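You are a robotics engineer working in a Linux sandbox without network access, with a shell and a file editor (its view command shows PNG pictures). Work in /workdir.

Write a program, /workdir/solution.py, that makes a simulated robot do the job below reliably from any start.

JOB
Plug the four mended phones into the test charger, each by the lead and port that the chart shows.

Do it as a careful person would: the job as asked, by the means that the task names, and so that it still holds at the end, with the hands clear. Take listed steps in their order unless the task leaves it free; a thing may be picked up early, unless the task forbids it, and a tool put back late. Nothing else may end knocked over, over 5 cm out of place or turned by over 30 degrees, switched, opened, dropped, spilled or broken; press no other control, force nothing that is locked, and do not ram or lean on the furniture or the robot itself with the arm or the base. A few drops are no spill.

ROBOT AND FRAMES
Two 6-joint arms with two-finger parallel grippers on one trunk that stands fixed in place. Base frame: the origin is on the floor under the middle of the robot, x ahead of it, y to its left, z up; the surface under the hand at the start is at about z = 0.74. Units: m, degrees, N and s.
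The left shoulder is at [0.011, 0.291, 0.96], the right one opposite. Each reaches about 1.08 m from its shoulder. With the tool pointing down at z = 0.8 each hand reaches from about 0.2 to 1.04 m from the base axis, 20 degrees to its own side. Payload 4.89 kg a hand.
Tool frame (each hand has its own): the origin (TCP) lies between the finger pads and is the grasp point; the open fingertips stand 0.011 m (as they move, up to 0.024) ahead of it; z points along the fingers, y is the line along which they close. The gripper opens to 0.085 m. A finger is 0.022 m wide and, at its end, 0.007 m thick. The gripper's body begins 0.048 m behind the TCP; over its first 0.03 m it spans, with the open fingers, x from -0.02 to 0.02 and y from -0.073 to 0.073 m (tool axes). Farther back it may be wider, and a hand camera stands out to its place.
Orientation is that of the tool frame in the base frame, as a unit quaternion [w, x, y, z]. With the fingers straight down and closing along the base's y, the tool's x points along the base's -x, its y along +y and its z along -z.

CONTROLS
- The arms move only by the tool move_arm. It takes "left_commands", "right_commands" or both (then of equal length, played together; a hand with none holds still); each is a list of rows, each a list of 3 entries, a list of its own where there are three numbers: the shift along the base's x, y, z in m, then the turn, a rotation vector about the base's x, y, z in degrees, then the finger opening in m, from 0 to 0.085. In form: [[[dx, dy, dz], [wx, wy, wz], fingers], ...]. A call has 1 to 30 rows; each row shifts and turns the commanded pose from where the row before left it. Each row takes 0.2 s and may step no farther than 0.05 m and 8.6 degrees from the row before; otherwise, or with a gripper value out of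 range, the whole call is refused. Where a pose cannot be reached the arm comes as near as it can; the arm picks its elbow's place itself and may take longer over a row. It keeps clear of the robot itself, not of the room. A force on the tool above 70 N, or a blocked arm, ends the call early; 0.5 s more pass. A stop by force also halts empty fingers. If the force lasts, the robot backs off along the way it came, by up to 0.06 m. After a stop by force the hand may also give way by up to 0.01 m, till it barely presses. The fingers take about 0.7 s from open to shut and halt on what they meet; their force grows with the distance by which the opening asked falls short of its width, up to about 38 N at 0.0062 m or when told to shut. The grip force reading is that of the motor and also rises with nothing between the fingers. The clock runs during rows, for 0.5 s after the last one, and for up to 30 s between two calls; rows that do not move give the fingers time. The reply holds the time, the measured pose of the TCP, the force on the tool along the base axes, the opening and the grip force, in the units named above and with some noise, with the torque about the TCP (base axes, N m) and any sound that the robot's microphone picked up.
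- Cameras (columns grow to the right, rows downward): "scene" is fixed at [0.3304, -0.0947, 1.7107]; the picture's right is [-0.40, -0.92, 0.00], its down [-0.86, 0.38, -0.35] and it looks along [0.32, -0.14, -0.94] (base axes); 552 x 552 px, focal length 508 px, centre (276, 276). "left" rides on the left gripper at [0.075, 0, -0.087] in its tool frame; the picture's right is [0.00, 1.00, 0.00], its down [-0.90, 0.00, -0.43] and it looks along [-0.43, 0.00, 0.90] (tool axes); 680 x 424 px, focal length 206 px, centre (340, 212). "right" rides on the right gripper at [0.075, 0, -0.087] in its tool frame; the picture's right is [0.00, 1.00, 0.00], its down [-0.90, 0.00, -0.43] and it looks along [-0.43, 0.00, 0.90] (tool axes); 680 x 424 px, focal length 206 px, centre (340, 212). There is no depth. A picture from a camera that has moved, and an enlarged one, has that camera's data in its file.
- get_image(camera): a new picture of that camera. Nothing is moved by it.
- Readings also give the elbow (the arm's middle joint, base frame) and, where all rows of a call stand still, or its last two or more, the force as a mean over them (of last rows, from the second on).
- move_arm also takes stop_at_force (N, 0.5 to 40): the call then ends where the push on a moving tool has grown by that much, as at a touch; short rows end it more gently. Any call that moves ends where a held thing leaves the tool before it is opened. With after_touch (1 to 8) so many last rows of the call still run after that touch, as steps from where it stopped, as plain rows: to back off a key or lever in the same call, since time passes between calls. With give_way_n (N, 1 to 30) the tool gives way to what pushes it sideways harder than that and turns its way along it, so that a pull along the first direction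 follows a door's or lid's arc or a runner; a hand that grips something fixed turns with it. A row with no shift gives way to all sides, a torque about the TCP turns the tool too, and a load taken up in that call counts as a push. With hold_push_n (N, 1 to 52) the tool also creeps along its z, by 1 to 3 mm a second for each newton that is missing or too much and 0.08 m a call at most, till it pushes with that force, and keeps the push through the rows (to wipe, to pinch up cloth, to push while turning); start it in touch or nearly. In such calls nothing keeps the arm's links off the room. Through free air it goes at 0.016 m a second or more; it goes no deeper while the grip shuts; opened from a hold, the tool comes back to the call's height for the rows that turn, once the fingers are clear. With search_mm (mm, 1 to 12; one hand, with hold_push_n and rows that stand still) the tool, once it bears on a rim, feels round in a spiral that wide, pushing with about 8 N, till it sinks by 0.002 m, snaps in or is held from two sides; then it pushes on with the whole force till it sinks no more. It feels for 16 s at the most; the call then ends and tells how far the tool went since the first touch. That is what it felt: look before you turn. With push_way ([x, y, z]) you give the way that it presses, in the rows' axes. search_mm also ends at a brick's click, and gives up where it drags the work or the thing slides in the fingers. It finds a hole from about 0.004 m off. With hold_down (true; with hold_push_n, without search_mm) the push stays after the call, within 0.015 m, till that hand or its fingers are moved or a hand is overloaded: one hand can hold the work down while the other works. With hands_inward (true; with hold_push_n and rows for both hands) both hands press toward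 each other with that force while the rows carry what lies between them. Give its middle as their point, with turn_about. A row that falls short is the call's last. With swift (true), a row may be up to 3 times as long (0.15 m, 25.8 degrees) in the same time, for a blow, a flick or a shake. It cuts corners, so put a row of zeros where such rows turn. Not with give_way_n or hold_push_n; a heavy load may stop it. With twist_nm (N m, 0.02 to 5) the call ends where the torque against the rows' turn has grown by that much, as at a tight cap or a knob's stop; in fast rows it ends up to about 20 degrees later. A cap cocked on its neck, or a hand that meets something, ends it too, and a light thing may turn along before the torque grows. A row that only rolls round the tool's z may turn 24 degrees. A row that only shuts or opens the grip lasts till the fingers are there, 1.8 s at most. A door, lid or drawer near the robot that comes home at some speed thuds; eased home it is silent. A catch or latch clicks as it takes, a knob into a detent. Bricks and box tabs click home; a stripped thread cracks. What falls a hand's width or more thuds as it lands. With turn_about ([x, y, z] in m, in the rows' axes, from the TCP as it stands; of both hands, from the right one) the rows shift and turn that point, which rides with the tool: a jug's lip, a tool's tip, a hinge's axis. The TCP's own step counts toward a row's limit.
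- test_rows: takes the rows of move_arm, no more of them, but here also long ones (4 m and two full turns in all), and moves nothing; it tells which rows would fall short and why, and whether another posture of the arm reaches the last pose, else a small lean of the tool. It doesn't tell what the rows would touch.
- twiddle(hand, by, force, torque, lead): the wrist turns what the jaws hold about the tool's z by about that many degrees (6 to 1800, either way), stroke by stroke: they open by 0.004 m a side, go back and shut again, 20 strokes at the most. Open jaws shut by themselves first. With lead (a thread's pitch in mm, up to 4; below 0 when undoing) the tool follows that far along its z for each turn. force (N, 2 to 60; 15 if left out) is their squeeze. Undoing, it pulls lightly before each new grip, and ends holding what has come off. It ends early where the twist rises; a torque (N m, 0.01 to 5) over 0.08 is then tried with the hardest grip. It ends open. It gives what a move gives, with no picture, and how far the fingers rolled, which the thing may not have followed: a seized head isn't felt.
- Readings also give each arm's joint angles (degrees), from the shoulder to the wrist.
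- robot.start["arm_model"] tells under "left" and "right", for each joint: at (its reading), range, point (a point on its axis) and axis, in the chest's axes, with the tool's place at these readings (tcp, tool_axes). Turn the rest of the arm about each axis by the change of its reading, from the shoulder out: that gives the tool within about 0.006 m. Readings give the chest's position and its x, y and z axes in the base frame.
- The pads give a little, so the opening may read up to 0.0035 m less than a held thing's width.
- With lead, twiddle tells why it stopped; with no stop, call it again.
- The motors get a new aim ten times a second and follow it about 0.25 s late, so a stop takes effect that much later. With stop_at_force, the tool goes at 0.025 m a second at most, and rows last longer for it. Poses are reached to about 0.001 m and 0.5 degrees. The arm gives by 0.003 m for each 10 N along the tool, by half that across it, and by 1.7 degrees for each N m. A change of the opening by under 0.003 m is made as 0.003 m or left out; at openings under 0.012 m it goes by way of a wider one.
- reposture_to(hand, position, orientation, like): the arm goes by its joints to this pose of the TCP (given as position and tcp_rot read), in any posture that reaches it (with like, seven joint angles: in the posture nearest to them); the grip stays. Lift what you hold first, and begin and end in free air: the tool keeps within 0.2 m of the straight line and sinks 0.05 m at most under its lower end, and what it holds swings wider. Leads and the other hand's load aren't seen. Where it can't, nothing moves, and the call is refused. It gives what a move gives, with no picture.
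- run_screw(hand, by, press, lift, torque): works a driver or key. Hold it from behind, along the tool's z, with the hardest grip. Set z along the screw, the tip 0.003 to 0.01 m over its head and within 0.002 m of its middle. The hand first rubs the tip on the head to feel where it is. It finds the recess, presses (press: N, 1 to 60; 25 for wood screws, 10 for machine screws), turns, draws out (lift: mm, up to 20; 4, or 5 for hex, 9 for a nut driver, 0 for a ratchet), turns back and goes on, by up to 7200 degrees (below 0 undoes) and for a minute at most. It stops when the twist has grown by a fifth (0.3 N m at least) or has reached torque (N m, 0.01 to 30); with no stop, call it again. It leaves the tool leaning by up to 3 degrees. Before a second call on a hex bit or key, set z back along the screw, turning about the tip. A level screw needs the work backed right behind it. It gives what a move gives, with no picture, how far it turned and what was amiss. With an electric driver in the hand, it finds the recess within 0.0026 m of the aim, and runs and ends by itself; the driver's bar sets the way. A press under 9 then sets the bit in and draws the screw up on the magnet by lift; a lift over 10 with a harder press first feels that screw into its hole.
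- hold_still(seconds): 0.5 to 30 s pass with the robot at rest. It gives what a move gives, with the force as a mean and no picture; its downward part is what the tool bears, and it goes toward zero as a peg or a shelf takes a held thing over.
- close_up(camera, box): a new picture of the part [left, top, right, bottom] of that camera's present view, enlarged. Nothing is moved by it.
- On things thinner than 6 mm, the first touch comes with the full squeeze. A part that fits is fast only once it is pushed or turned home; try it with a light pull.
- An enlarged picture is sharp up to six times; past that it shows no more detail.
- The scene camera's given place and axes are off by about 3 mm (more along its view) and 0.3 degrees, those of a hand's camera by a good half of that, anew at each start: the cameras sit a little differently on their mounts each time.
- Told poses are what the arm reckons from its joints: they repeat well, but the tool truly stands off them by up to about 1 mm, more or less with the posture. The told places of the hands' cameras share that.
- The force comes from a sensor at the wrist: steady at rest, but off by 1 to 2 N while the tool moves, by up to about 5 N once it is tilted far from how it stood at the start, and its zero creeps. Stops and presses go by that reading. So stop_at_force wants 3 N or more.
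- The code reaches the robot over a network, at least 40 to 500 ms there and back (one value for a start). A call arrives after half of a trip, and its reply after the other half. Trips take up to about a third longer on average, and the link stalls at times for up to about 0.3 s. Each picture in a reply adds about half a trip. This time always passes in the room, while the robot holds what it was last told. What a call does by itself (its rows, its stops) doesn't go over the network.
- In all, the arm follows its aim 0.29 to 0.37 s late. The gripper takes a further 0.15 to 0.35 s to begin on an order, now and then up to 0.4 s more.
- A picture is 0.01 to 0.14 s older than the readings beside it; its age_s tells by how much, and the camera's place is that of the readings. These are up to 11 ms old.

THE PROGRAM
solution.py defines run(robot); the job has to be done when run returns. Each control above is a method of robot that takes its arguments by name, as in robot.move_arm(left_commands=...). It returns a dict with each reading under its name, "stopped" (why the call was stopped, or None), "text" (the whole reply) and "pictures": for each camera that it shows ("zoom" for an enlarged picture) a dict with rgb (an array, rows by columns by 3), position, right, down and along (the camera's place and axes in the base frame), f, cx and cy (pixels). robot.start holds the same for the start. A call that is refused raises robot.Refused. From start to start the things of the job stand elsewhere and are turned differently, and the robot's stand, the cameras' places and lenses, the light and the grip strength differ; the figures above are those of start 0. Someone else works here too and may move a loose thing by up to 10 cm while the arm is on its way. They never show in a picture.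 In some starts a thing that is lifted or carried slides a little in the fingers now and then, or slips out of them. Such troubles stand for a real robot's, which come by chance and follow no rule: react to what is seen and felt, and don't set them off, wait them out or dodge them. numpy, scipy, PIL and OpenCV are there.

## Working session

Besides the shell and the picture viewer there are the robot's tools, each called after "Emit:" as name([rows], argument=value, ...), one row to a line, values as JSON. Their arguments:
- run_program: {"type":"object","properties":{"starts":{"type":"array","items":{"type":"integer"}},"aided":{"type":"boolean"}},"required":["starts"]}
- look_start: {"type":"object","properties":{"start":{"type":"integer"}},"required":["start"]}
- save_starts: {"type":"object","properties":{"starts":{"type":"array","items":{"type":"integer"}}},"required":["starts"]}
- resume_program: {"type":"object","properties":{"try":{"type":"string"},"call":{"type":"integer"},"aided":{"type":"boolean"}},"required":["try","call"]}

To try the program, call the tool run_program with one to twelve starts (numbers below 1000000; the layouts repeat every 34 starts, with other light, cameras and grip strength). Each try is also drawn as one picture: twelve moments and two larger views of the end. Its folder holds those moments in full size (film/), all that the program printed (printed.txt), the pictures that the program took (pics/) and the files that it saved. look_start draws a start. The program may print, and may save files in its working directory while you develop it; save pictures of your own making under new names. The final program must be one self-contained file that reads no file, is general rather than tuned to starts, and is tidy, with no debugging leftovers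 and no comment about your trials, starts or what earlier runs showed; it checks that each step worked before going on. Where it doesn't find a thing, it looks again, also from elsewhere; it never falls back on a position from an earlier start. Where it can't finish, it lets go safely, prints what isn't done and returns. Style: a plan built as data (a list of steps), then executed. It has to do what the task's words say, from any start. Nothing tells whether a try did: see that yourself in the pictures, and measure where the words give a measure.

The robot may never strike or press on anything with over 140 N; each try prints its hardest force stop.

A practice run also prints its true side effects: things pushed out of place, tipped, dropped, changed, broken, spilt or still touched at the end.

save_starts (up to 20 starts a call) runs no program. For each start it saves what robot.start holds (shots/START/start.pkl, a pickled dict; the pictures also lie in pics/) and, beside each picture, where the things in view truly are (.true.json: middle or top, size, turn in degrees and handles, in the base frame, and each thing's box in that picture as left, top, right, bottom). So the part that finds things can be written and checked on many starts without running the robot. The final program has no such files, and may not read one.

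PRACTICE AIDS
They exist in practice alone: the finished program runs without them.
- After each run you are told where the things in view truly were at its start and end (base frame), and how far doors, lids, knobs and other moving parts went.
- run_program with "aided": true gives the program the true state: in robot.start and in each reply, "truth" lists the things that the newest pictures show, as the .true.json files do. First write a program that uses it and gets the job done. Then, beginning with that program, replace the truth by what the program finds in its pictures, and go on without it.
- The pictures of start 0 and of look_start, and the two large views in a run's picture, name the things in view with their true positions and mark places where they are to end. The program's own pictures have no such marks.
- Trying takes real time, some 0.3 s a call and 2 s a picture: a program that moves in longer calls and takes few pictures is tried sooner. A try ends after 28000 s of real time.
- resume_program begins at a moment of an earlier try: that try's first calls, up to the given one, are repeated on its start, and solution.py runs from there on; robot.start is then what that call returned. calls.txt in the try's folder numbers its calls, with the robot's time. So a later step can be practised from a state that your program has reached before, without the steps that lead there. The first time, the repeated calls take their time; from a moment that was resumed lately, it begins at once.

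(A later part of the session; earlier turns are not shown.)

```bash
cd /workdir && wc -l src/*.py && cat src/a_head.py src/b_view.py
```

```text
  159 src/a_head.py
   88 src/b_view.py
  188 src/c_fixture.py
  166 src/d_leads.py
  183 src/e_arm.py
  139 src/f_grasp.py
  594 src/g_job.py
 1517 total
"""Plug four phones into the test charger, each by the lead and port on the chart.

The right hand does the work.  It takes a lying plug with the tool leaning over the cord, so
that a turn of the wrist stands the plug on end above its socket, and pushes it home.  The wide
plug of a lead goes into the charger first, then the slim one into the phone.
"""
from contextlib import suppress
from dataclasses import dataclass, field
from functools import cached_property
from itertools import permutations, product

import cv2
import numpy as np
from scipy import ndimage
from scipy.optimize import least_squares
from scipy.sparse.csgraph import dijkstra
from scipy.spatial import cKDTree
from scipy.spatial.transform import Rotation
from scipy.special import expit

X, Y, Z = np.eye(3)
TABLE_Z = 0.74

# Least and greatest hue, in degrees, and least saturation of each lead.
LEAD_COLOURS = {"yellow": (36, 68, 0.45), "blue": (205, 238, 0.42), "orange": (13, 36, 0.58), "red": (-6, 13, 0.46)}
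# Red, green and blue of each phone, as shares of the white one's.
PHONE_COLOURS = {"white": (1, 1, 1), "pink": (0.95, 0.55, 0.68), "green": (0.25, 0.62, 0.4), "black": (0.2, 0.2, 0.2)}

# Sizes of the things, in metres.
CHARGER_SIZE = np.array([0.049, 0.188, 0.036])
PORT_PITCH = 0.044
PORT_BEHIND_MIDDLE = 0.003
PHONE_TOP = 0.146
RACK_PITCH = 0.082
PHONE_SIZE = np.array([0.014, 0.068, 0.14])
CORD_RADIUS = 0.0018
FINGER_WIDTH = 0.022
FINGER_REACH = 0.024

# Places of the tool from which to look for the charger.
SEARCH_PLACES = ((0.72, -0.21, 1.06), (0.64, -0.1, 1.1), (0.66, -0.3, 1.1), (0.75, -0.15, 1.12))
# Sets of places from which to look at a lead: ahead of the charger, beside the lead, over the table.
SURVEY_PLACES = (((-0.14, 0.3, 0.3), (-0.3, 0.0, 0.35), (-0.14, -0.26, 0.3)),
                 ((-0.24, 0.26, 0.29), (-0.08, 0.0, 0.35), (-0.24, -0.24, 0.29)),
                 ((-0.08, 0.1, 0.35), (-0.28, 0.12, 0.33), (-0.16, -0.15, 0.35)))
# Places, from the charger, from which to look at the seated plugs.
REVIEW_PLACES = (((-0.2, 0.08, 0.26), (-0.2, -0.08, 0.26)), ((-0.24, 0.0, 0.2), (-0.16, 0.0, 0.34)))
# Places about a socket's middle at which to try a plug.
PROBES = 0.001 * np.array([[(0, 0), (-0.9, 0), (0.9, 0), (-1.8, 0), (1.8, 0)],
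                           [(0, 0), (0, 0.9), (0, -0.9), (-2.6, 0), (2.6, 0)]])
# How freely a fit may move a plug (see Pose.nudged): one that lies, and one between the fingers.
LOOSE = np.array([4, 4, 4, 15, 15, 15])
HELD = np.array([2, 1, 0.7, 0.01, 1.5, 0.3])
MOST_TRIES = 10

# The force at which a carry stops, and how far from its other, seated end a plug may be carried.
SNAG_FORCE = 12
TETHER = 0.245

HOVER = 0.075
TRAVEL_HEIGHT = 0.25
INSPECTION_HEIGHT = 0.025
ROW_TIME = 0.2
STILL = (np.zeros(3), np.zeros(3))


@dataclass(frozen=True)
class PlugShape:
    """A plug in its own frame: x toward the tip, y across its width, origin mid-body.

    leans are the angles between the tool and the plug at which it may be held, the best first.
    """
    name: str
    body: tuple
    tip: tuple
    hole: tuple
    rounding: float
    leans: tuple
    sleeve: float = 0.008


WIDE = PlugShape("wide", body=(0.0253, 0.017, 0.009), tip=(0.0095, 0.012, 0.0045), hole=(0.0056, 0.0132),
                 rounding=0.0012, leans=(60, 52, 44))
SLIM = PlugShape("slim", body=(0.023, 0.013, 0.008), tip=(0.007, 0.0083, 0.0026), hole=(0.0037, 0.0094),
                 rounding=0.0024, leans=(72, 64, 56))


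class Trouble(Exception):
    """A step did not work."""


# ---------------------------------------------------------------- geometry

def unit(v):
    return v / np.linalg.norm(v, axis=-1, keepdims=True)


def turn(axis, degrees):
    return Rotation.from_rotvec(np.radians(degrees) * np.asarray(axis, float)).as_matrix()


def turn_between(first, second):
    """The rotation vector, in degrees about the base axes, from one orientation to another."""
    return np.degrees(Rotation.from_matrix(second @ first.T).as_rotvec())


def tool_frame(yaw, lean, roll=0.0):
    """The tool leaning from straight down toward the heading yaw; at roll 0 its camera is below."""
    return turn(Z, yaw) @ turn(Y, -lean) @ np.diag([-1.0, 1.0, -1.0]) @ turn(Z, roll)


def heading_of(v):
    return np.degrees(np.arctan2(v[1], v[0]))


@dataclass
class Pose:
    p: np.ndarray
    R: np.ndarray

    def __matmul__(self, other):
        return Pose(self.p + self.R @ other.p, self.R @ other.R)

    def inverse(self):
        return Pose(-self.R.T @ self.p, self.R.T)

    def place(self, local):
        return np.asarray(local, float) @ self.R.T + self.p

    def local(self, points):
        return (np.asarray(points, float) - self.p) @ self.R

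    def shifted(self, by):
        return Pose(self.p + by, self.R)

    def backed_off(self, distance):
        return self.shifted(-distance * self.R[:, 2])

    def nudged(self, change):
        """Moved by six small numbers in its own frame: millimetres, then degrees."""
        return self @ Pose(np.asarray(change[:3]) / 1000, Rotation.from_rotvec(np.radians(change[3:6])).as_matrix())


def level_frame(place, direction):
    """A frame with its x along a direction and its y level."""
    across = unit(np.cross(Z + 0.001 * X, direction))
    return Pose(place, np.column_stack([direction, across, np.cross(direction, across)]))


@dataclass
class Box:
    pose: Pose
    size: np.ndarray

    def distance(self, points):
        beyond = np.abs(self.pose.local(points)) - self.size / 2
        return np.linalg.norm(np.maximum(beyond, 0), axis=-1) + np.minimum(beyond.max(axis=-1), 0)


# ---------------------------------------------------------------- pictures

@dataclass
class Calibration:
    """Corrections of a camera: of its told place (see Pose.nudged) and of its colour cast."""
    mount: np.ndarray = field(default_factory=lambda: np.zeros(6))
    gains: np.ndarray = field(default_factory=lambda: np.ones(3))


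class View:
    """A picture with its camera; blinds are boxes that hide what lies behind them."""

    def __init__(self, picture, calibration, blinds=()):
        self.rgb = (picture["rgb"] * calibration.gains).astype(np.float32)
        self.blinds = list(blinds)
        self.strictness = 1.0
        axes = np.array([picture["right"], picture["down"], picture["along"]], float).T
        self.told = Pose(np.array(picture["position"], float), Rotation.from_matrix(axes).as_matrix())
        self.camera = self.told.nudged(calibration.mount)
        self.f = float(picture["f"])
        self.centre = np.array([picture["cx"], picture["cy"]], float) - 0.5

    def project(self, points):
        local = self.camera.local(points)
        return self.centre + self.f * local[..., :2] / np.maximum(local[..., 2:], 1e-4)

    def rays(self, pixels):
        flat = (np.asarray(pixels, float) - self.centre) / self.f
        return unit(np.concatenate([flat, np.ones_like(flat[..., :1])], axis=-1) @ self.camera.R.T)

    def on_plane(self, pixels, point, normal=Z):
        rays = self.rays(pixels)
        return self.camera.p + rays * ((point - self.camera.p) @ normal / (rays @ normal))[..., None]

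    def shows(self, points, margin=0):
        pixels = self.project(points)
        return np.all((pixels >= margin) & (pixels <= np.array(self.rgb.shape[1::-1]) - 1 - margin), axis=-1)

    def sample(self, image, points, how=cv2.INTER_LINEAR):
        """The values of an image of this view at a two-dimensional grid of points."""
        return cv2.remap(image, self.project(points).astype(np.float32), None, how)

    def pixel_size(self, points):
        return self.camera.local(points)[..., 2] / self.f

    @cached_property
    def grey(self):
        return self.rgb.mean(axis=2)

    @cached_property
    def masks(self):
        """For each lead, the pixels of its colour, and those beside them that glare has made paler."""
        hue, saturation, value = cv2.split(cv2.cvtColor(cv2.GaussianBlur(self.rgb, (0, 0), 0.7), cv2.COLOR_RGB2HSV))
        masks = {}
        for colour, (low, high, least) in LEAD_COLOURS.items():
            tinted = (saturation * value > 16) & ((hue - low) % 360 < high - low) & (saturation > 0.6 * least)
            sure = tinted & (saturation > self.strictness * least)
            share, light = (cv2.blur(sure * image, (61, 61)) for image in (np.ones_like(value), value))
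            masks[colour] = sure | tinted & (share > 0.01) & (value * share > light)
        return masks

    def other_leads(self, colour):
        return np.any([mask for name, mask in self.masks.items() if name != colour], axis=0)


def disc(radius):
    return cv2.getStructuringElement(cv2.MORPH_ELLIPSE, (2 * round(radius) + 1,) * 2)


def plane_grid(pose, half_x, half_y, step):
    """Points of the plane z = 0 of a pose; rows run along its x, columns along its y."""
    xs, ys = (step * np.arange(-round(half / step), round(half / step) + 1) for half in (half_x, half_y))
    gx, gy = np.meshgrid(xs, ys, indexing="ij")
    return pose.place(np.stack([gx, gy, np.zeros_like(gx)], axis=-1))


def peak(score, grid):
    """The place of a score map's maximum, between the grid's points, and its height."""
    row, column = np.unravel_index(np.argmax(score[1:-1, 1:-1]), np.subtract(score.shape, 2))
    row, column = row + 1, column + 1
    place = grid[row, column].copy()
    for before, after in (((row - 1, column), (row + 1, column)), ((row, column - 1), (row, column + 1))):
        bend = score[before] - 2 * score[row, column] + score[after]
        if bend < 0:
            place += (grid[after] - grid[before]) / 2 * np.clip((score[before] - score[after]) / (2 * bend), -1, 1)
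    return place, float(score[row, column])
```

```bash
cd /workdir && cat src/c_fixture.py src/d_leads.py
```

```text
# ---------------------------------------------------------------- charger, phones and chart

def charger_pattern(step):
    """The charger's top as a grey picture on the grid of plane_grid, about the ports' middle."""
    fine = 0.00025
    half = np.array([0.0255, 0.093])
    canvas = np.zeros((2 * np.round(half / fine) + 1).astype(int), np.uint8)

    def pixel(x, y):
        return int((half[1] - y) / fine), int((half[0] - x) / fine)

    for number in range(1, 5):
        y = (2.5 - number) * PORT_PITCH
        cv2.rectangle(canvas, pixel(0.0032, y + 0.007), pixel(-0.0032, y - 0.007), 90, 3)
        cv2.putText(canvas, str(number), pixel(-0.023, y + 0.0065), cv2.FONT_HERSHEY_SIMPLEX, 2.55, 255, 11)
    pattern = cv2.GaussianBlur(canvas[::-1, ::-1].astype(np.float32), (0, 0), step / fine)
    skip = round(step / fine)
    return pattern[::skip, ::skip]


def find_charger(view):
    """The middle of the row of ports, x away from the numbers; None where it is not in view."""
    step = 0.0015
    pattern = charger_pattern(step)
    rows, columns = np.array(pattern.shape) // 2
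    middle = view.on_plane(np.array(view.rgb.shape[1::-1]) * [0.5, 0.4], (TABLE_Z + CHARGER_SIZE[2]) * Z)
    whiteness = view.rgb.min(axis=2).astype(np.float32)
    best, best_score = None, 0.7
    for yaw in range(-45, 46, 3):
        frame = Pose(middle, turn(Z, yaw))
        grid = plane_grid(frame, 0.3, 0.42, step)
        score = cv2.matchTemplate(view.sample(whiteness, grid), pattern[:-4], cv2.TM_CCOEFF_NORMED)
        place, height = peak(score, grid[rows:, columns:])
        if height > best_score:
            best, best_score = Pose(place, frame.R), height
    return best


def socket_contrasts(view, grid, shape, step):
    """For each grid point as a socket's middle: by how much each side of the rim outshines the hole."""
    half = np.array(shape.hole) / 2
    offsets = plane_grid(Pose(np.zeros(3), np.eye(3)), *(half + 0.002), step)[..., :2]
    beyond = np.abs(offsets) - half
    image = view.sample(view.grey, grid)

    def band(middle, side):
        weight = np.exp(-0.5 * ((beyond.max(axis=-1) - middle) / 0.0003) ** 2) * side
        return cv2.filter2D(image, -1, (weight / weight.sum()).astype(np.float32))

    contrasts = []
    for axis in (0, 1):
        for sign in (-1, 1):
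            side = (np.argmax(beyond, axis=-1) == axis) & (sign * offsets[..., axis] > 0)
            rim, hole = band(0.0005, side), band(-0.0008, side)
            contrasts.append(np.maximum(rim - hole, 0) / (rim + hole + 30))
    return np.array(contrasts)


def socket_score(view, grid, shape, step):
    return np.prod(socket_contrasts(view, grid, shape, step), axis=0) ** 0.25


def spot_socket(view, guess, shape, reach=0.005):
    """The pixel of the socket that lies within reach of a guessed pose, or None."""
    if not view.shows(guess.p, margin=15) or unit(view.camera.p - guess.p)[2] < 0.2:
        return None
    step = 0.0002
    border = round(0.009 / step)
    grid = plane_grid(guess, reach + 0.009, reach + 0.009, step)
    score = socket_score(view, grid, shape, step)[border:-border, border:-border]
    place, height = peak(score, grid[border:-border, border:-border])
    inside = np.abs(guess.local(place)).max() < reach - 2 * step
    return view.project(place) if height > 0.06 and inside else None


def find_phone_sockets(views, charger):
    """The row of four sockets that the views show at the height of a phone's top, from left to right."""
    step = 0.0005
    middle = Pose(charger.place([0.09, 0, PHONE_TOP - CHARGER_SIZE[2]]), charger.R)
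    grid = plane_grid(middle, 0.06, 0.22, step)
    total = sum(np.minimum(ndimage.maximum_filter(socket_score(view, grid, SLIM, step), size=13), 0.2) for view in views)
    total = cv2.GaussianBlur(total, (0, 0), 2)
    pitch = round(RACK_PITCH / step)
    width = total.shape[1] - 3 * pitch
    rightmost, _ = peak(sum(np.sqrt(total[:, slot * pitch:slot * pitch + width]) for slot in range(4)), grid)
    return np.array([rightmost + slot * RACK_PITCH * charger.R[:, 1] for slot in (3, 2, 1, 0)])


def port_places(charger):
    return charger.place([[0, (2.5 - number) * PORT_PITCH, 0] for number in range(1, 5)])


def adjust_fixture(views, charger, phones):
    """Fit the charger, the phones' sockets and the camera's mount to the sockets in all views."""
    mount = np.zeros(6)
    for reach in (0.007, 0.003):
        sightings = []
        for view in views:
            view.camera = view.told.nudged(mount)
            for index, place in enumerate([*port_places(charger), *phones]):
                pixel = spot_socket(view, Pose(place, charger.R), WIDE if index < 4 else SLIM, reach)
                if pixel is not None:
                    sightings.append((view, index, pixel))
        if np.bincount([index for _, index, _ in sightings], minlength=8).min() < 2:
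            return None

        def unpack(v):
            moved = charger.nudged([*v[6:9], 0, 0, v[9]])
            rise = moved.p[2] + PHONE_TOP - CHARGER_SIZE[2] + v[10] / 1000
            return moved, np.column_stack([np.array(phones)[:, :2] + v[11:19].reshape(4, 2) / 1000, np.full(4, rise)])

        def misses(v):
            moved, tops = unpack(v)
            places = np.vstack([port_places(moved), tops])
            for view, slip in zip(views, v[19:].reshape(-1, 3)):
                view.camera = view.told.nudged(v[:6]).shifted(slip / 1000)
            seen = [(view.project(places[index]) - pixel) / 0.35 for view, index, pixel in sightings]
            return np.concatenate([*seen, v[:3] / 2.0, v[3:6] / 0.25, v[10:11] / 0.7, v[19:] / 0.3])

        fit = least_squares(misses, np.r_[mount, np.zeros(13 + 3 * len(views))], loss="soft_l1", diff_step=1e-3)
        mount = fit.x[:6]
        charger, phones = unpack(fit.x)
    if np.median(np.abs(fit.fun[:2 * len(sightings)])) > 2.5:
        return None
    for view in views:
        view.camera = view.told.nudged(mount)
    return charger, phones, mount


def colour_gains(view, charger):
    """The gains that make the table in front of the charger grey."""
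    grid = plane_grid(Pose(charger.place([-0.14, 0, -CHARGER_SIZE[2]]), charger.R), 0.1, 0.2, 0.005)
    table = np.median(view.sample(view.rgb, grid)[view.shows(grid)], axis=0)
    return table.mean() / table


def name_colours(samples):
    """Give each of four sampled colours the name of another phone."""
    shares = np.array(samples) / np.max(np.min(samples, axis=1))

    def misses(names):
        return np.linalg.norm(shares - [PHONE_COLOURS[name] for name in names], axis=1)

    names = min(permutations(PHONE_COLOURS), key=lambda names: np.sum(misses(names) ** 2))
    return names if misses(names).max() < 0.35 else None


def phone_colours(view, charger, sockets):
    """The colours of the phones under these sockets, from the strip over their labels."""
    faces = [Pose(socket - charger.R @ [PHONE_SIZE[0] / 2, 0, 0.014], charger.R @ turn(Y, 90)) for socket in sockets]
    return name_colours([np.median(view.sample(view.rgb, plane_grid(face, 0.006, 0.024, 0.002)), axis=(0, 1))
                         for face in faces])


def chart_bar(view, colour, charger):
    """The end pixels, port's end first, of the long straight bar of this colour behind the phones."""
    count, labels = cv2.connectedComponents(view.masks[colour].astype(np.uint8))
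    best = None
    for label in range(1, count):
        pixels = np.argwhere(labels == label)[:, ::-1].astype(float)
        if len(pixels) < 100:
            continue
        middle = pixels.mean(axis=0)
        _, spread, axes = np.linalg.svd(pixels - middle, full_matrices=False)
        along = (pixels - middle) @ axes[0]
        ends = middle + np.outer([along.min(), along.max()], axes[0])
        places = charger.local(view.on_plane(ends, charger.place([0.25, 0, 0]), charger.R[:, 0]))
        length = abs(places[0, 1] - places[1, 1])
        if spread[0] > 8 * spread[1] and length > 0.1 and places[:, 2].min() > 0 and (best is None or length > best[0]):
            best = length, ends[np.argsort(-places[:, 1])], places[:, 2].mean()
    return best and best[1:]


def read_chart(view, charger):
    """The chart's lines as (port, lead, phone); its ports are numbered from the top down."""
    bars = {colour: chart_bar(view, colour, charger) for colour in LEAD_COLOURS}
    if not all(bars.values()):
        return None
    leads = sorted(bars, key=lambda colour: -bars[colour][1])
    icons = []
    for lead in leads:
        start, end = bars[lead][0]
        middle = end + 0.05 * (end - start)
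        icons.append(np.median(cv2.getRectSubPix(view.rgb, (5, 5), tuple(middle)), axis=(0, 1)))
    phones = name_colours(icons)
    return phones and list(zip(range(1, 5), leads, phones))


# ---------------------------------------------------------------- leads and plugs

@dataclass
class Plug:
    """A plug as seen; misfit is the share of its outline that the pictures contradict."""
    shape: PlugShape
    pose: Pose
    misfit: float

    @property
    def roll(self):
        """By how many degrees, from -90 to 90, it is rolled about its length out of lying flat."""
        _, across, up = self.pose.R[:, 1] @ level_frame(self.pose.p, self.pose.R[:, 0]).R
        return (np.degrees(np.arctan2(up, across)) + 90) % 180 - 90

    @property  #dbg
    def tip(self):  #dbg
        return self.pose.place([self.shape.body[0] / 2 + self.shape.tip[0], 0, 0])  #dbg


def covered_parts(view, colour, pixel_size):
    """The pixels where other leads cross over this one."""
    closed = cv2.morphologyEx(view.masks[colour].astype(np.uint8), cv2.MORPH_CLOSE, disc(0.005 / pixel_size))
    return (closed > 0) & view.other_leads(colour)


def thickness_map(view, colour, pixel_size):
    """For each pixel, how many pixels it lies inside the lead's outline."""
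    whole = view.masks[colour] | covered_parts(view, colour, pixel_size)
    whole = cv2.morphologyEx(whole.astype(np.uint8), cv2.MORPH_CLOSE, disc(1))
    return cv2.distanceTransform(whole, cv2.DIST_L2, cv2.DIST_MASK_PRECISE)


def lead_points(views, colour, focus):
    """Points along a lead's middle, each with the radius of the ball that fits there in all views."""
    maps = [thickness_map(view, colour, view.pixel_size(focus)) for view in views]
    heights = np.arange(TABLE_Z, TABLE_Z + 0.25, 0.0015)
    found = []
    for view, thickness in zip(views, maps):
        ridge = (thickness >= ndimage.maximum_filter(thickness, 3) - 0.5) & (thickness > 1)
        pixels = np.argwhere(ridge)[:, ::-1]
        pixels = pixels[::1 + len(pixels) // 1500]
        if len(pixels) == 0:
            return np.zeros((0, 3)), np.zeros(0)
        rays = view.rays(pixels)
        along = view.camera.p + rays[:, None] * ((heights - view.camera.p[2]) / rays[:, 2:])[..., None]
        radii = np.array([other.sample(inside, along) * other.pixel_size(along) for other, inside in zip(views, maps)])
        best = np.argmax(radii.min(axis=0) + 0.1 * radii.mean(axis=0), axis=1)
        index = np.arange(len(pixels))
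        found.append(np.column_stack([along[index, best], radii.min(axis=0)[index, best]]))
    found = np.vstack(found)
    found = found[found[:, 3] > 0.0009]
    found = found[cKDTree(found[:, :3]).query_ball_point(found[:, :3], 0.0028, return_length=True) > 3]
    found = found[np.argsort(-found[:, 3])]
    found = found[np.unique(np.round(found[:, :3] / 0.0015), axis=0, return_index=True)[1]]
    return found[:, :3], found[:, 3]


def thick_spots(points, radii):
    """The middles of the places where a lead is thick enough to be a plug, the thickest first."""
    spots = []
    for index in np.argsort(-radii):
        if radii[index] < 0.003:
            break
        if all(np.linalg.norm(points[index] - spot) > 0.016 for spot in spots):
            near = (np.linalg.norm(points - points[index], axis=1) < 0.012) & (radii > 0.8 * radii[index])
            spots.append(points[near].mean(axis=0))
    return spots


def lengths_along(points, start):
    """How far along a lead each of its points is from the one nearest to start; small gaps are bridged."""
    tree = cKDTree(points)
    return dijkstra(tree.sparse_distance_matrix(tree, 0.012).tocsr(), indices=tree.query(start)[1])


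def ray_gaps(origin, rays, half, rounding):
    """By how much rays miss a rounded box, all in the box's frame; negative where they hit it."""
    core = np.asarray(half) - rounding
    gaps = [(np.abs(origin[j] * rays[:, k] - origin[k] * rays[:, j]) - core[j] * np.abs(rays[:, k])
             - core[k] * np.abs(rays[:, j])) / (np.hypot(rays[:, j], rays[:, k]) + 1e-9)
            for j, k in ((1, 2), (2, 0), (0, 1))]
    return np.max(gaps, axis=0) - rounding


def outline_gaps(shape, pose, view, rays):
    """By how much a view's rays miss the coloured part of a plug: its body and its sleeve."""
    origin, rays = pose.local(view.camera.p), rays @ pose.R
    body = ray_gaps(origin, rays, np.divide(shape.body, 2), shape.rounding)
    sleeve = ray_gaps(origin + shape.body[0] / 2 * X, rays, (shape.sleeve + 0.001, 0.0025, 0.0025), 0.0024)
    return np.minimum(body, sleeve)


def plug_pixels(view, colour, shape, pose, stray):
    """A view's rays about a plug, and how far each shows the lead's colour.

    Left out are hidden rays, and those of a cord that runs on farther than stray from the plug.
    """
    size = view.pixel_size(pose.p)
    stride = max(1, int(0.0004 / size))
    offsets = stride * np.arange(-round(0.028 / size / stride), round(0.028 / size / stride) + 1)
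    pixels = np.stack(np.meshgrid(offsets, offsets), axis=-1) + view.project(pose.p).round().astype(int)
    within = np.clip(pixels, 0, np.array(view.rgb.shape[1::-1]) - 1)
    columns, rows = within[..., 0], within[..., 1]
    rays = view.rays(pixels.reshape(-1, 2))
    share = cv2.GaussianBlur(view.masks[colour].astype(np.float32), (0, 0), 0.7 * stride)[rows, columns]
    cord = (share > 0.5) & (outline_gaps(shape, pose, view, rays).reshape(share.shape) > stray)
    cord = ndimage.distance_transform_edt(~cord) * size * stride < stray + 0.001 if cord.any() else cord
    others = cv2.dilate(view.other_leads(colour).astype(np.uint8), disc(1))[rows, columns] > 0
    seen = (np.all(within == pixels, axis=-1) & ~others & ~(cord & (share > 0.1))).ravel()
    blinds = list(view.blinds)
    if pose.local(view.camera.p)[0] > shape.body[0] / 2:
        blinds.append(Box(pose.shifted(pose.R[:, 0] * (shape.body[0] + shape.tip[0]) / 2), np.array(shape.tip)))
    for box in blinds:
        seen &= ray_gaps(box.pose.local(view.camera.p), rays @ box.pose.R, box.size / 2, 0) > 0.0005
    return rays[seen], share.ravel()[seen]


def outline_misfit(views, colour, shape, pose):
    """The share of a plug's outline that each view contradicts; nan where it is hidden."""
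    shares = []
    for view in views:
        rays, share = plug_pixels(view, colour, shape, pose, stray=np.inf)
        gaps = outline_gaps(shape, pose, view, rays)
        inside, near = gaps < 0, gaps < 0.0025
        shares.append(np.sum((inside != (share > 0.5)) & near) / inside.sum() if inside.sum() > 40 else np.nan)
    return np.array(shares)


def fit_plug(views, colour, shape, guess, bands=(0.005, 0.002, 0.001), freedom=LOOSE, table=0.0):
    """Move a plug from a guessed pose till its outline agrees with all views, but not into the table."""
    change = np.zeros(6)
    for band in bands:
        pose, samples = guess.nudged(change), []
        for view in views:
            rays, share = plug_pixels(view, colour, shape, pose, stray=band + 0.0007)
            near = np.flatnonzero(np.abs(outline_gaps(shape, pose, view, rays)) < band + view.pixel_size(pose.p))
            near = near[::1 + len(near) // 1200]
            samples.append((view, rays[near], share[near], max(band / 6, 0.5 * view.pixel_size(pose.p))))

        def misses(change):
            moved = guess.nudged(change)
            sunk = table - 0.0004 - moved.p[2] + np.abs(moved.R[2]) @ shape.body / 2
            return np.concatenate([change / freedom, [max(sunk, 0) / 0.0002], *(
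                expit(-outline_gaps(shape, moved, view, rays) / soft) - share for view, rays, share, soft in samples)])

        change = least_squares(misses, change, x_scale=np.minimum(freedom, 5), max_nfev=15, ftol=1e-4).x
    pose = guess.nudged(change)
    misfits = outline_misfit(views, colour, shape, pose)
    return Plug(shape, pose, float(np.nanmean(misfits)) if np.isfinite(misfits).any() else 1.0)


def plug_at(views, colour, shape, points, spot, table):
    """The plug of this shape that best explains a thick spot of a lead."""
    distance = np.linalg.norm(points - spot, axis=1)
    axis = np.linalg.svd(points[distance < 0.022] - spot, full_matrices=False)[2][0]
    behind = (points[(distance > 0.014) & (distance < 0.03)] - spot) @ axis
    axis = -axis if np.sum(np.sign(behind)) > 0 else axis
    guesses = [level_frame(spot, way * axis) @ Pose(np.zeros(3), turn(X, roll))
               for way, roll in ((1, 0), (1, 40), (1, -40), (1, 90), (-1, 0))]
    rough = [fit_plug(views, colour, shape, guess, bands=(0.005,), table=table) for guess in guesses]
    rough.sort(key=lambda plug: plug.misfit)
    return min((fit_plug(views, colour, shape, plug.pose, bands=(0.002, 0.001), table=table) for plug in rough[:3]),
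               key=lambda plug: plug.misfit)
```

```bash
cd /workdir && cat src/e_arm.py src/f_grasp.py
```

```text
# ---------------------------------------------------------------- arms

class ArmModel:
    """The kinematics of one arm, from its description in the first readings."""
    JOINTS = [0, 1, 3, 4, 5, 6]
    ELBOW_UP = np.array([0.0, 30, 90, 160, 90, 0])

    def __init__(self, start, side):
        model = start["arm_model"][side]
        chest = Pose(np.array(start["chest position"]), np.array(start["chest axes"]).T)
        self.rest = np.array(model["at"])[self.JOINTS]
        self.limits = np.array(model["range"])[self.JOINTS]
        self.points = chest.place(np.array(model["point"])[self.JOINTS])
        self.axes = unit(np.array(model["axis"])[self.JOINTS] @ chest.R.T)
        self.tool = chest @ Pose(np.array(model["tcp"]), Rotation.from_matrix(np.array(model["tool_axes"]).T).as_matrix())

    def forward(self, joints):
        """The tool's pose, and a point and the direction of each joint's axis."""
        link, points, axes = Pose(np.zeros(3), np.eye(3)), [], []
        turns = Rotation.from_rotvec(self.axes * np.radians(joints - self.rest)[:, None]).as_matrix()
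        for point, axis, rotation in zip(self.points, self.axes, turns):
            points.append(link.place(point))
            axes.append(link.R @ axis)
            link = link @ Pose(point - rotation @ point, rotation)
        return link @ self.tool, np.array(points), np.array(axes)

    def solve(self, goal):
        """The joint angles for a pose, or None; the last one may lie beyond its limit."""
        joints = self.ELBOW_UP.copy()
        for _ in range(50):
            tool, points, axes = self.forward(joints)
            miss = np.r_[goal.p - tool.p, 0.3 * np.cross(tool.R[:, 2], goal.R[:, 2])]
            if np.linalg.norm(miss) < 2e-4 and tool.R[:, 2] @ goal.R[:, 2] > 0:
                joints[5] += turn_between(tool.R, goal.R) @ axes[5]
                joints[5] = (joints[5] + 180) % 360 - 180
                within = (joints > self.limits[:, 0] + 3) & (joints < self.limits[:, 1] - 3)
                return joints if within[:5].all() else None
            across = np.eye(3) - np.outer(tool.R[:, 2], tool.R[:, 2])
            jacobian = np.vstack([np.cross(axes, tool.p - points).T, 0.3 * across @ axes.T])[:, :5]
            change = np.linalg.solve(jacobian.T @ jacobian + 1e-5 * np.eye(5), jacobian.T @ miss)
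            joints[:5] += np.degrees(change * min(1, 0.35 / np.abs(change).max()))
        return None

    def drawn_in(self, goal):
        """The pose, brought toward the shoulder as far as the arm needs to reach it with a bent elbow."""
        for _ in range(12):
            joints = self.solve(goal)
            if joints is not None and joints[2] > 20:
                break
            goal = goal.shifted(0.02 * unit((self.points[0] - goal.p) * [1, 1, 0]))
        return goal

    def nearest_roll(self, goal, now=0.0):
        """The pose rolled, if need be, into the range of the last joint, which is at now; and its joints."""
        joints = self.solve(goal)
        if joints is None:
            return None, None
        if abs(joints[5] - now) > 320:
            joints[5] -= 360 * np.sign(joints[5])
        roll = np.clip(joints[5], *(self.limits[5] + [1.5, -1.5])) - joints[5]
        return Pose(goal.p, turn(self.forward(joints)[2][5], roll) @ goal.R), joints + roll * np.eye(6)[5]


def finger_boxes(tool, opening):
    """The two fingers, the one toward the tool's y first."""
    return [Box(tool.shifted(tool.R @ [0, side * (opening / 2 + 0.005), FINGER_REACH - 0.025]),
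                np.array([FINGER_WIDTH, 0.01, 0.05])) for side in (1, -1)]


class Arm:
    """One arm with its gripper and its camera."""

    def __init__(self, robot, side):
        self.robot, self.side = robot, side
        self.model = ArmModel(robot.start, side)
        self.reading = robot.start
        self.opening = min(self.width, 0.085)
        self.calibration = Calibration()
        self.lens = View(robot.start["pictures"][side], self.calibration)
        self.camera = self.pose.inverse() @ self.lens.told

    @property
    def pose(self):
        w, *xyz = self.reading[f"{self.side}_tcp_rot"]
        return Pose(np.array(self.reading[f"{self.side}_position"]), Rotation.from_quat([*xyz, w]).as_matrix())

    @property
    def width(self):
        return self.reading[f"{self.side}_width"]

    @property
    def joints(self):
        return np.array(self.reading[f"{self.side}_joint angles"])[ArmModel.JOINTS]

    def heard(self, sound):
        return sound in str(self.reading.get("heard"))

    def play(self, steps, **options):
        """Run (shift, turn) steps; tell whether something stopped them."""
        rows = [[np.asarray(shift, float).tolist(), np.asarray(rotation, float).tolist(), float(self.opening)]
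                for shift, rotation in steps]
        for first in range(0, len(rows), 30):
            try:
                self.reading = self.robot.move_arm(**{f"{self.side}_commands": rows[first:first + 30]}, **options)
            except self.robot.Refused as refusal:
                raise Trouble(f"a move was refused: {refusal}") from None
            if self.reading.get("heard") not in (None, "snap") or "as much as was asked" not in (self.reading["stopped"] or "as much as was asked"): note("  arm", self.reading.get("heard"), str(self.reading["stopped"])[:110])  #dbg
            if self.reading["stopped"]:
                return True
        return False

    def orientations_to(self, goal, end, count):
        """Orientations on the way to a pose; large turns go the way that the joints allow."""
        start = self.pose.R
        whole = turn_between(start, goal.R)
        if np.linalg.norm(whole) < 30:
            count = max(count, int(np.linalg.norm(whole) / 7) + 1)
            return [Rotation.from_rotvec(np.radians(whole) * k / count).as_matrix() @ start for k in range(1, count + 1)]
        for rows in range(count, count + 100, 2):
            way = [self.model.forward(joints)[0].R for joints in np.linspace(self.joints, end, rows + 1)[1:-1]] + [goal.R]
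            if max(np.linalg.norm(turn_between(*pair)) for pair in zip([start, *way], way)) < 8:
                return way
        raise Trouble("a turn cannot be made")

    def move(self, goal, speed=0.2, opening=None, guard=None):
        """Go straight to a pose; with a guard, stop where the force grows by that much."""
        if opening is not None:
            self.opening = opening
        start = self.pose
        goal, end = self.model.nearest_roll(goal, self.joints[5])
        if goal is None:
            raise Trouble("a pose is out of reach")
        way = self.orientations_to(goal, end, int(np.linalg.norm(goal.p - start.p) / (speed * ROW_TIME)) + 1)
        steps = [((goal.p - start.p) / len(way), turn_between(*pair)) for pair in zip([start.R, *way], way)]
        stopped = self.play(steps + [STILL], **({"stop_at_force": guard} if guard else {}))
        if stopped or np.linalg.norm(goal.p - self.pose.p) > 0.008:
            note("  short", goal.p, self.pose.p, self.joints)  #dbg
            raise Trouble(f"the {self.side} hand was held up on its way")

    def shift(self, by, **options):
        self.move(self.pose.shifted(np.asarray(by, float)), **options)

    def nudge(self, by):
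        count = int(np.linalg.norm(by) / 0.01) + 1
        self.play([(np.asarray(by) / count, np.zeros(3))] * count + [STILL])

    def settle(self, goal):
        """Come down to a pose by steps, evening out the arm's small errors on the way."""
        self.move(goal.shifted(0.006 * Z), speed=0.08)
        for count in (2, 3, 4):
            self.nudge((goal.p - self.pose.p) * [1, 1, 0] / count - 0.002 * Z)

    def feel(self, by, force, speed):
        """Creep along a line till the force grows by so much; tell whether it did."""
        count = int(np.linalg.norm(by) / (speed * ROW_TIME)) + 1
        return self.play([(np.asarray(by) / count, np.zeros(3))] * count, stop_at_force=force)

    def grip(self, opening):
        self.opening = opening
        self.play([STILL] * 3)

    def aim_camera(self, place, orientation, **options):
        """Bring the camera to a place, or as near as the arm reaches, with the tool in this orientation."""
        self.move(self.model.drawn_in(Pose(place - orientation @ self.camera.p, orientation)), **options)

    def picture(self):
        return View(self.robot.get_image(camera=self.side)["pictures"][self.side], self.calibration)

    def close_up(self, target, half_height):
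        """An enlarged picture that shows so much to either side of a point, or a little more."""
        self.lens.camera = self.pose @ self.camera
        size = np.array(self.lens.rgb.shape[1::-1])
        half = size * np.clip(half_height / self.lens.pixel_size(target) / size[1], 1 / 12, 1 / 2)
        middle = np.clip(self.lens.project(target), half, size - half)
        box = np.round([*(middle - half), *(middle + half)]).astype(int).tolist()
        picture = self.robot.close_up(camera=self.side, box=box)["pictures"]["zoom"]
        return View(picture, self.calibration, finger_boxes(self.pose, self.width))

    def pose_in(self, view):
        """The tool's pose at the moment of one of its camera's pictures."""
        return view.told @ self.camera.inverse()


# ---------------------------------------------------------------- grasps

@dataclass
class Grasp:
    """Where the tool closes, and from what opening; part is what it takes, behind how far that is from the plug."""
    pose: Pose
    opening: float
    cost: float
    part: Pose
    behind: float = 0.0


def hand_balls(opening):
    """Balls (x, y, z, radius) in the tool's frame that fill the hand; the fingertips' corners first."""
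    half, tip = opening / 2, FINGER_WIDTH / 2
    finger = [(x * tip, half + y, FINGER_REACH, 0) for x in (-1, 1) for y in (0, 0.007)]
    linkage = [(x * 0.008, half + y, z, radius) for x in (-1, 1)
               for y, z, radius in ((0.005, 0.012, 0.004), (0.01, -0.002, 0.005), (0.022, -0.028, 0.009),
                                    (0.04, -0.05, 0.012), (0.048, -0.068, 0.012))]
    body = [(0, 0, -z, 0.043) for z in (0.09, 0.13, 0.17, 0.22, 0.27)] + [(0.081, 0, -0.1, 0.02), (-0.05, 0, -0.108, 0.026)]
    return np.array([(x, side * y, z, radius) for x, y, z, radius in finger + linkage for side in (-1, 1)] + body)


class Workplace:
    """What the hand must keep clear of, as boxes about the charger."""

    def __init__(self, charger, phones):
        def box(low, high):
            return Box(charger.shifted(charger.R @ (np.add(low, high) / 2)), np.subtract(high, low))

        rack, _, top = charger.local(phones).mean(axis=0)
        table = -CHARGER_SIZE[2]
        self.table = charger.p[2] + table
        self.fixtures = [
            box((PORT_BEHIND_MIDDLE - 0.0305, -0.094, table), (0.0245 - PORT_BEHIND_MIDDLE, 0.094, 0)),
            box((-0.013, -0.112, table), (0.007, 0.112, table + 0.006)),
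            box((rack - 0.028, -0.178, table), (rack + 0.028, 0.178, table + 0.006)),
            box((rack - 0.012, -0.165, table), (rack + 0.012, 0.165, table + 0.05)),
            box((rack - 0.007, -0.157, table), (rack + 0.007, 0.157, top)),
        ]
        self.surroundings = [
            box((rack + 0.06, -0.6, table), (0.6, 0.8, 0.4)),
            box((-0.21, 0.255, table), (0.05, 0.6, table + 0.008)),
            box((-0.21, 0.264, table), (0.05, 0.6, table + 0.032)),
            box((-1, -1, -1), (1, -0.44, 1)),
        ]

    def clearance(self, model, tool, opening):
        """The least room about the hand, the wrist and the forearm; the fingertips may touch the table."""
        joints = model.solve(tool)
        if joints is None:
            return -np.inf
        balls = hand_balls(opening)
        elbow, *wrist = model.forward(joints)[1][2:5]
        middles = np.vstack([tool.place(balls[:, :3]), wrist, np.linspace(elbow, wrist[0], 5)])
        radii = np.r_[balls[:, 3], 0.065, 0.06, np.full(5, 0.06)]
        return min(np.min(middles[8:, 2] - radii[8:]) - self.table + 0.002,
                   *(np.min(box.distance(middles) - radii) for box in self.fixtures + self.surroundings))

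    def admits(self, model, tool, opening):
        """Whether the hand can come to a pose along its fingers, and leave it so."""
        return (self.clearance(model, tool, opening) > 0.002
                and self.clearance(model, tool.backed_off(HOVER), opening) > 0.005)


def in_the_way(tool, opening, points, radii):
    """How deep the closing fingers would cut into these balls, but for the nearest two."""
    if len(points) < 3:
        return -0.01
    swept = Box(tool.shifted(tool.R[:, 2] * (FINGER_REACH - 0.03)), np.array([FINGER_WIDTH, opening + 0.015, 0.06]))
    return float(np.sort(radii - swept.distance(points))[-3])


def lowest_fingertip(tool, opening):
    return tool.place(hand_balls(opening)[:8, :3])[:, 2].min()


def best_grasp(grasps, model, workplace, points, radii):
    """The cheapest grasp that the arm can reach and that is free of fixtures and cords."""
    for grasp in grasps:
        grasp.cost += 1000 * max(in_the_way(grasp.pose, grasp.opening, points, radii) + 0.0015, 0)
    for grasp in sorted(grasps, key=lambda grasp: grasp.cost):
        if in_the_way(grasp.pose, grasp.opening, points, radii) < 0.0005:
            grasp.pose, joints = model.nearest_roll(grasp.pose)
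            if joints is not None and workplace.admits(model, grasp.pose, grasp.opening):
                return grasp
    return None


def hold_of(shape, lean):
    """The pose in the tool's frame of a plug that is held at this lean, its front left free."""
    length, _, thickness = shape.body
    orientation = turn(Y, -90) @ tool_frame(0, lean)
    foremost, deepest = (orientation @ [side * FINGER_WIDTH / 2, 0, FINGER_REACH] for side in (1, -1))
    return Pose(np.array([length / 2 - 0.003 - foremost[0], 0, thickness / 2 + 0.002 - deepest[2]]), orientation).inverse()


def plugging_grasps(plug, table):
    """Grasps across a plug's width, from its cord's side, that leave its front free for the socket."""
    width = plug.shape.body[1]
    level = level_frame(plug.pose.p, plug.pose.R[:, 0])
    grasps = []
    for slant, lean, room, rise in product(range(-32, 33, 8), plug.shape.leans, (0.012, 0.006), (0, 0.0035)):
        frame = level @ Pose(np.zeros(3), turn(X, 180 + slant))
        tool = frame @ hold_of(plug.shape, lean).inverse()
        rise = max((table - lowest_fingertip(tool, width + room)) / max(-frame.R[2, 2], 0.1), rise)
        askew = abs(plug.roll - slant)
        if rise < 0.0055 and askew < 14:
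            cost = (plug.shape.leans[0] - lean) / 4 + (askew / 8) ** 2 + 1500 * max(rise - 0.002, 0) + (room < 0.01)
            grasps.append(Grasp(tool.shifted(-rise * frame.R[:, 2]), width + room, cost, plug.pose))
    return grasps


def pinches(place, direction, width, table, behind=0.0):
    """Grasps from above of a part of a lead that lies along this direction."""
    part, grasps = Pose(place, turn(Z, heading_of(direction))), []
    for way, lean, room in product((0, 180), (0, -20, 20), (0.014, 0.008)):
        heading = (heading_of(direction) + way + 180) % 360 - 180
        orientation = tool_frame(heading, lean)
        tool = Pose(place - orientation[:, 2] * (FINGER_REACH - 0.005), orientation)
        tool = tool.shifted(Z * max(table - lowest_fingertip(tool, width), 0))
        cost = 100 * behind + abs(lean) / 10 + abs(heading) / 180 + (room < 0.01)
        grasps.append(Grasp(tool, width + room, cost, part, behind))
    return grasps


def cord_pinches(points, radii, plug_place, table):
    """Grasps all along a cord, as far as it can be followed from a plug's place."""
    lengths = lengths_along(points, plug_place)
    grasps = []
    for behind in np.arange(0.034, 0.2, 0.008):
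        ahead, here, after = (np.abs(lengths - behind - by) < 0.003 for by in (-0.006, 0, 0.006))
        if ahead.any() and here.any() and after.any() and np.ptp(points[here], axis=0).max() < 0.012 and radii[here].max() < 0.0032:
            direction = unit(points[ahead].mean(axis=0) - points[after].mean(axis=0))
            if abs(direction[2]) < 0.8:
                grasps += pinches(points[here].mean(axis=0), direction, 2 * CORD_RADIUS, table, behind)
    return grasps
```

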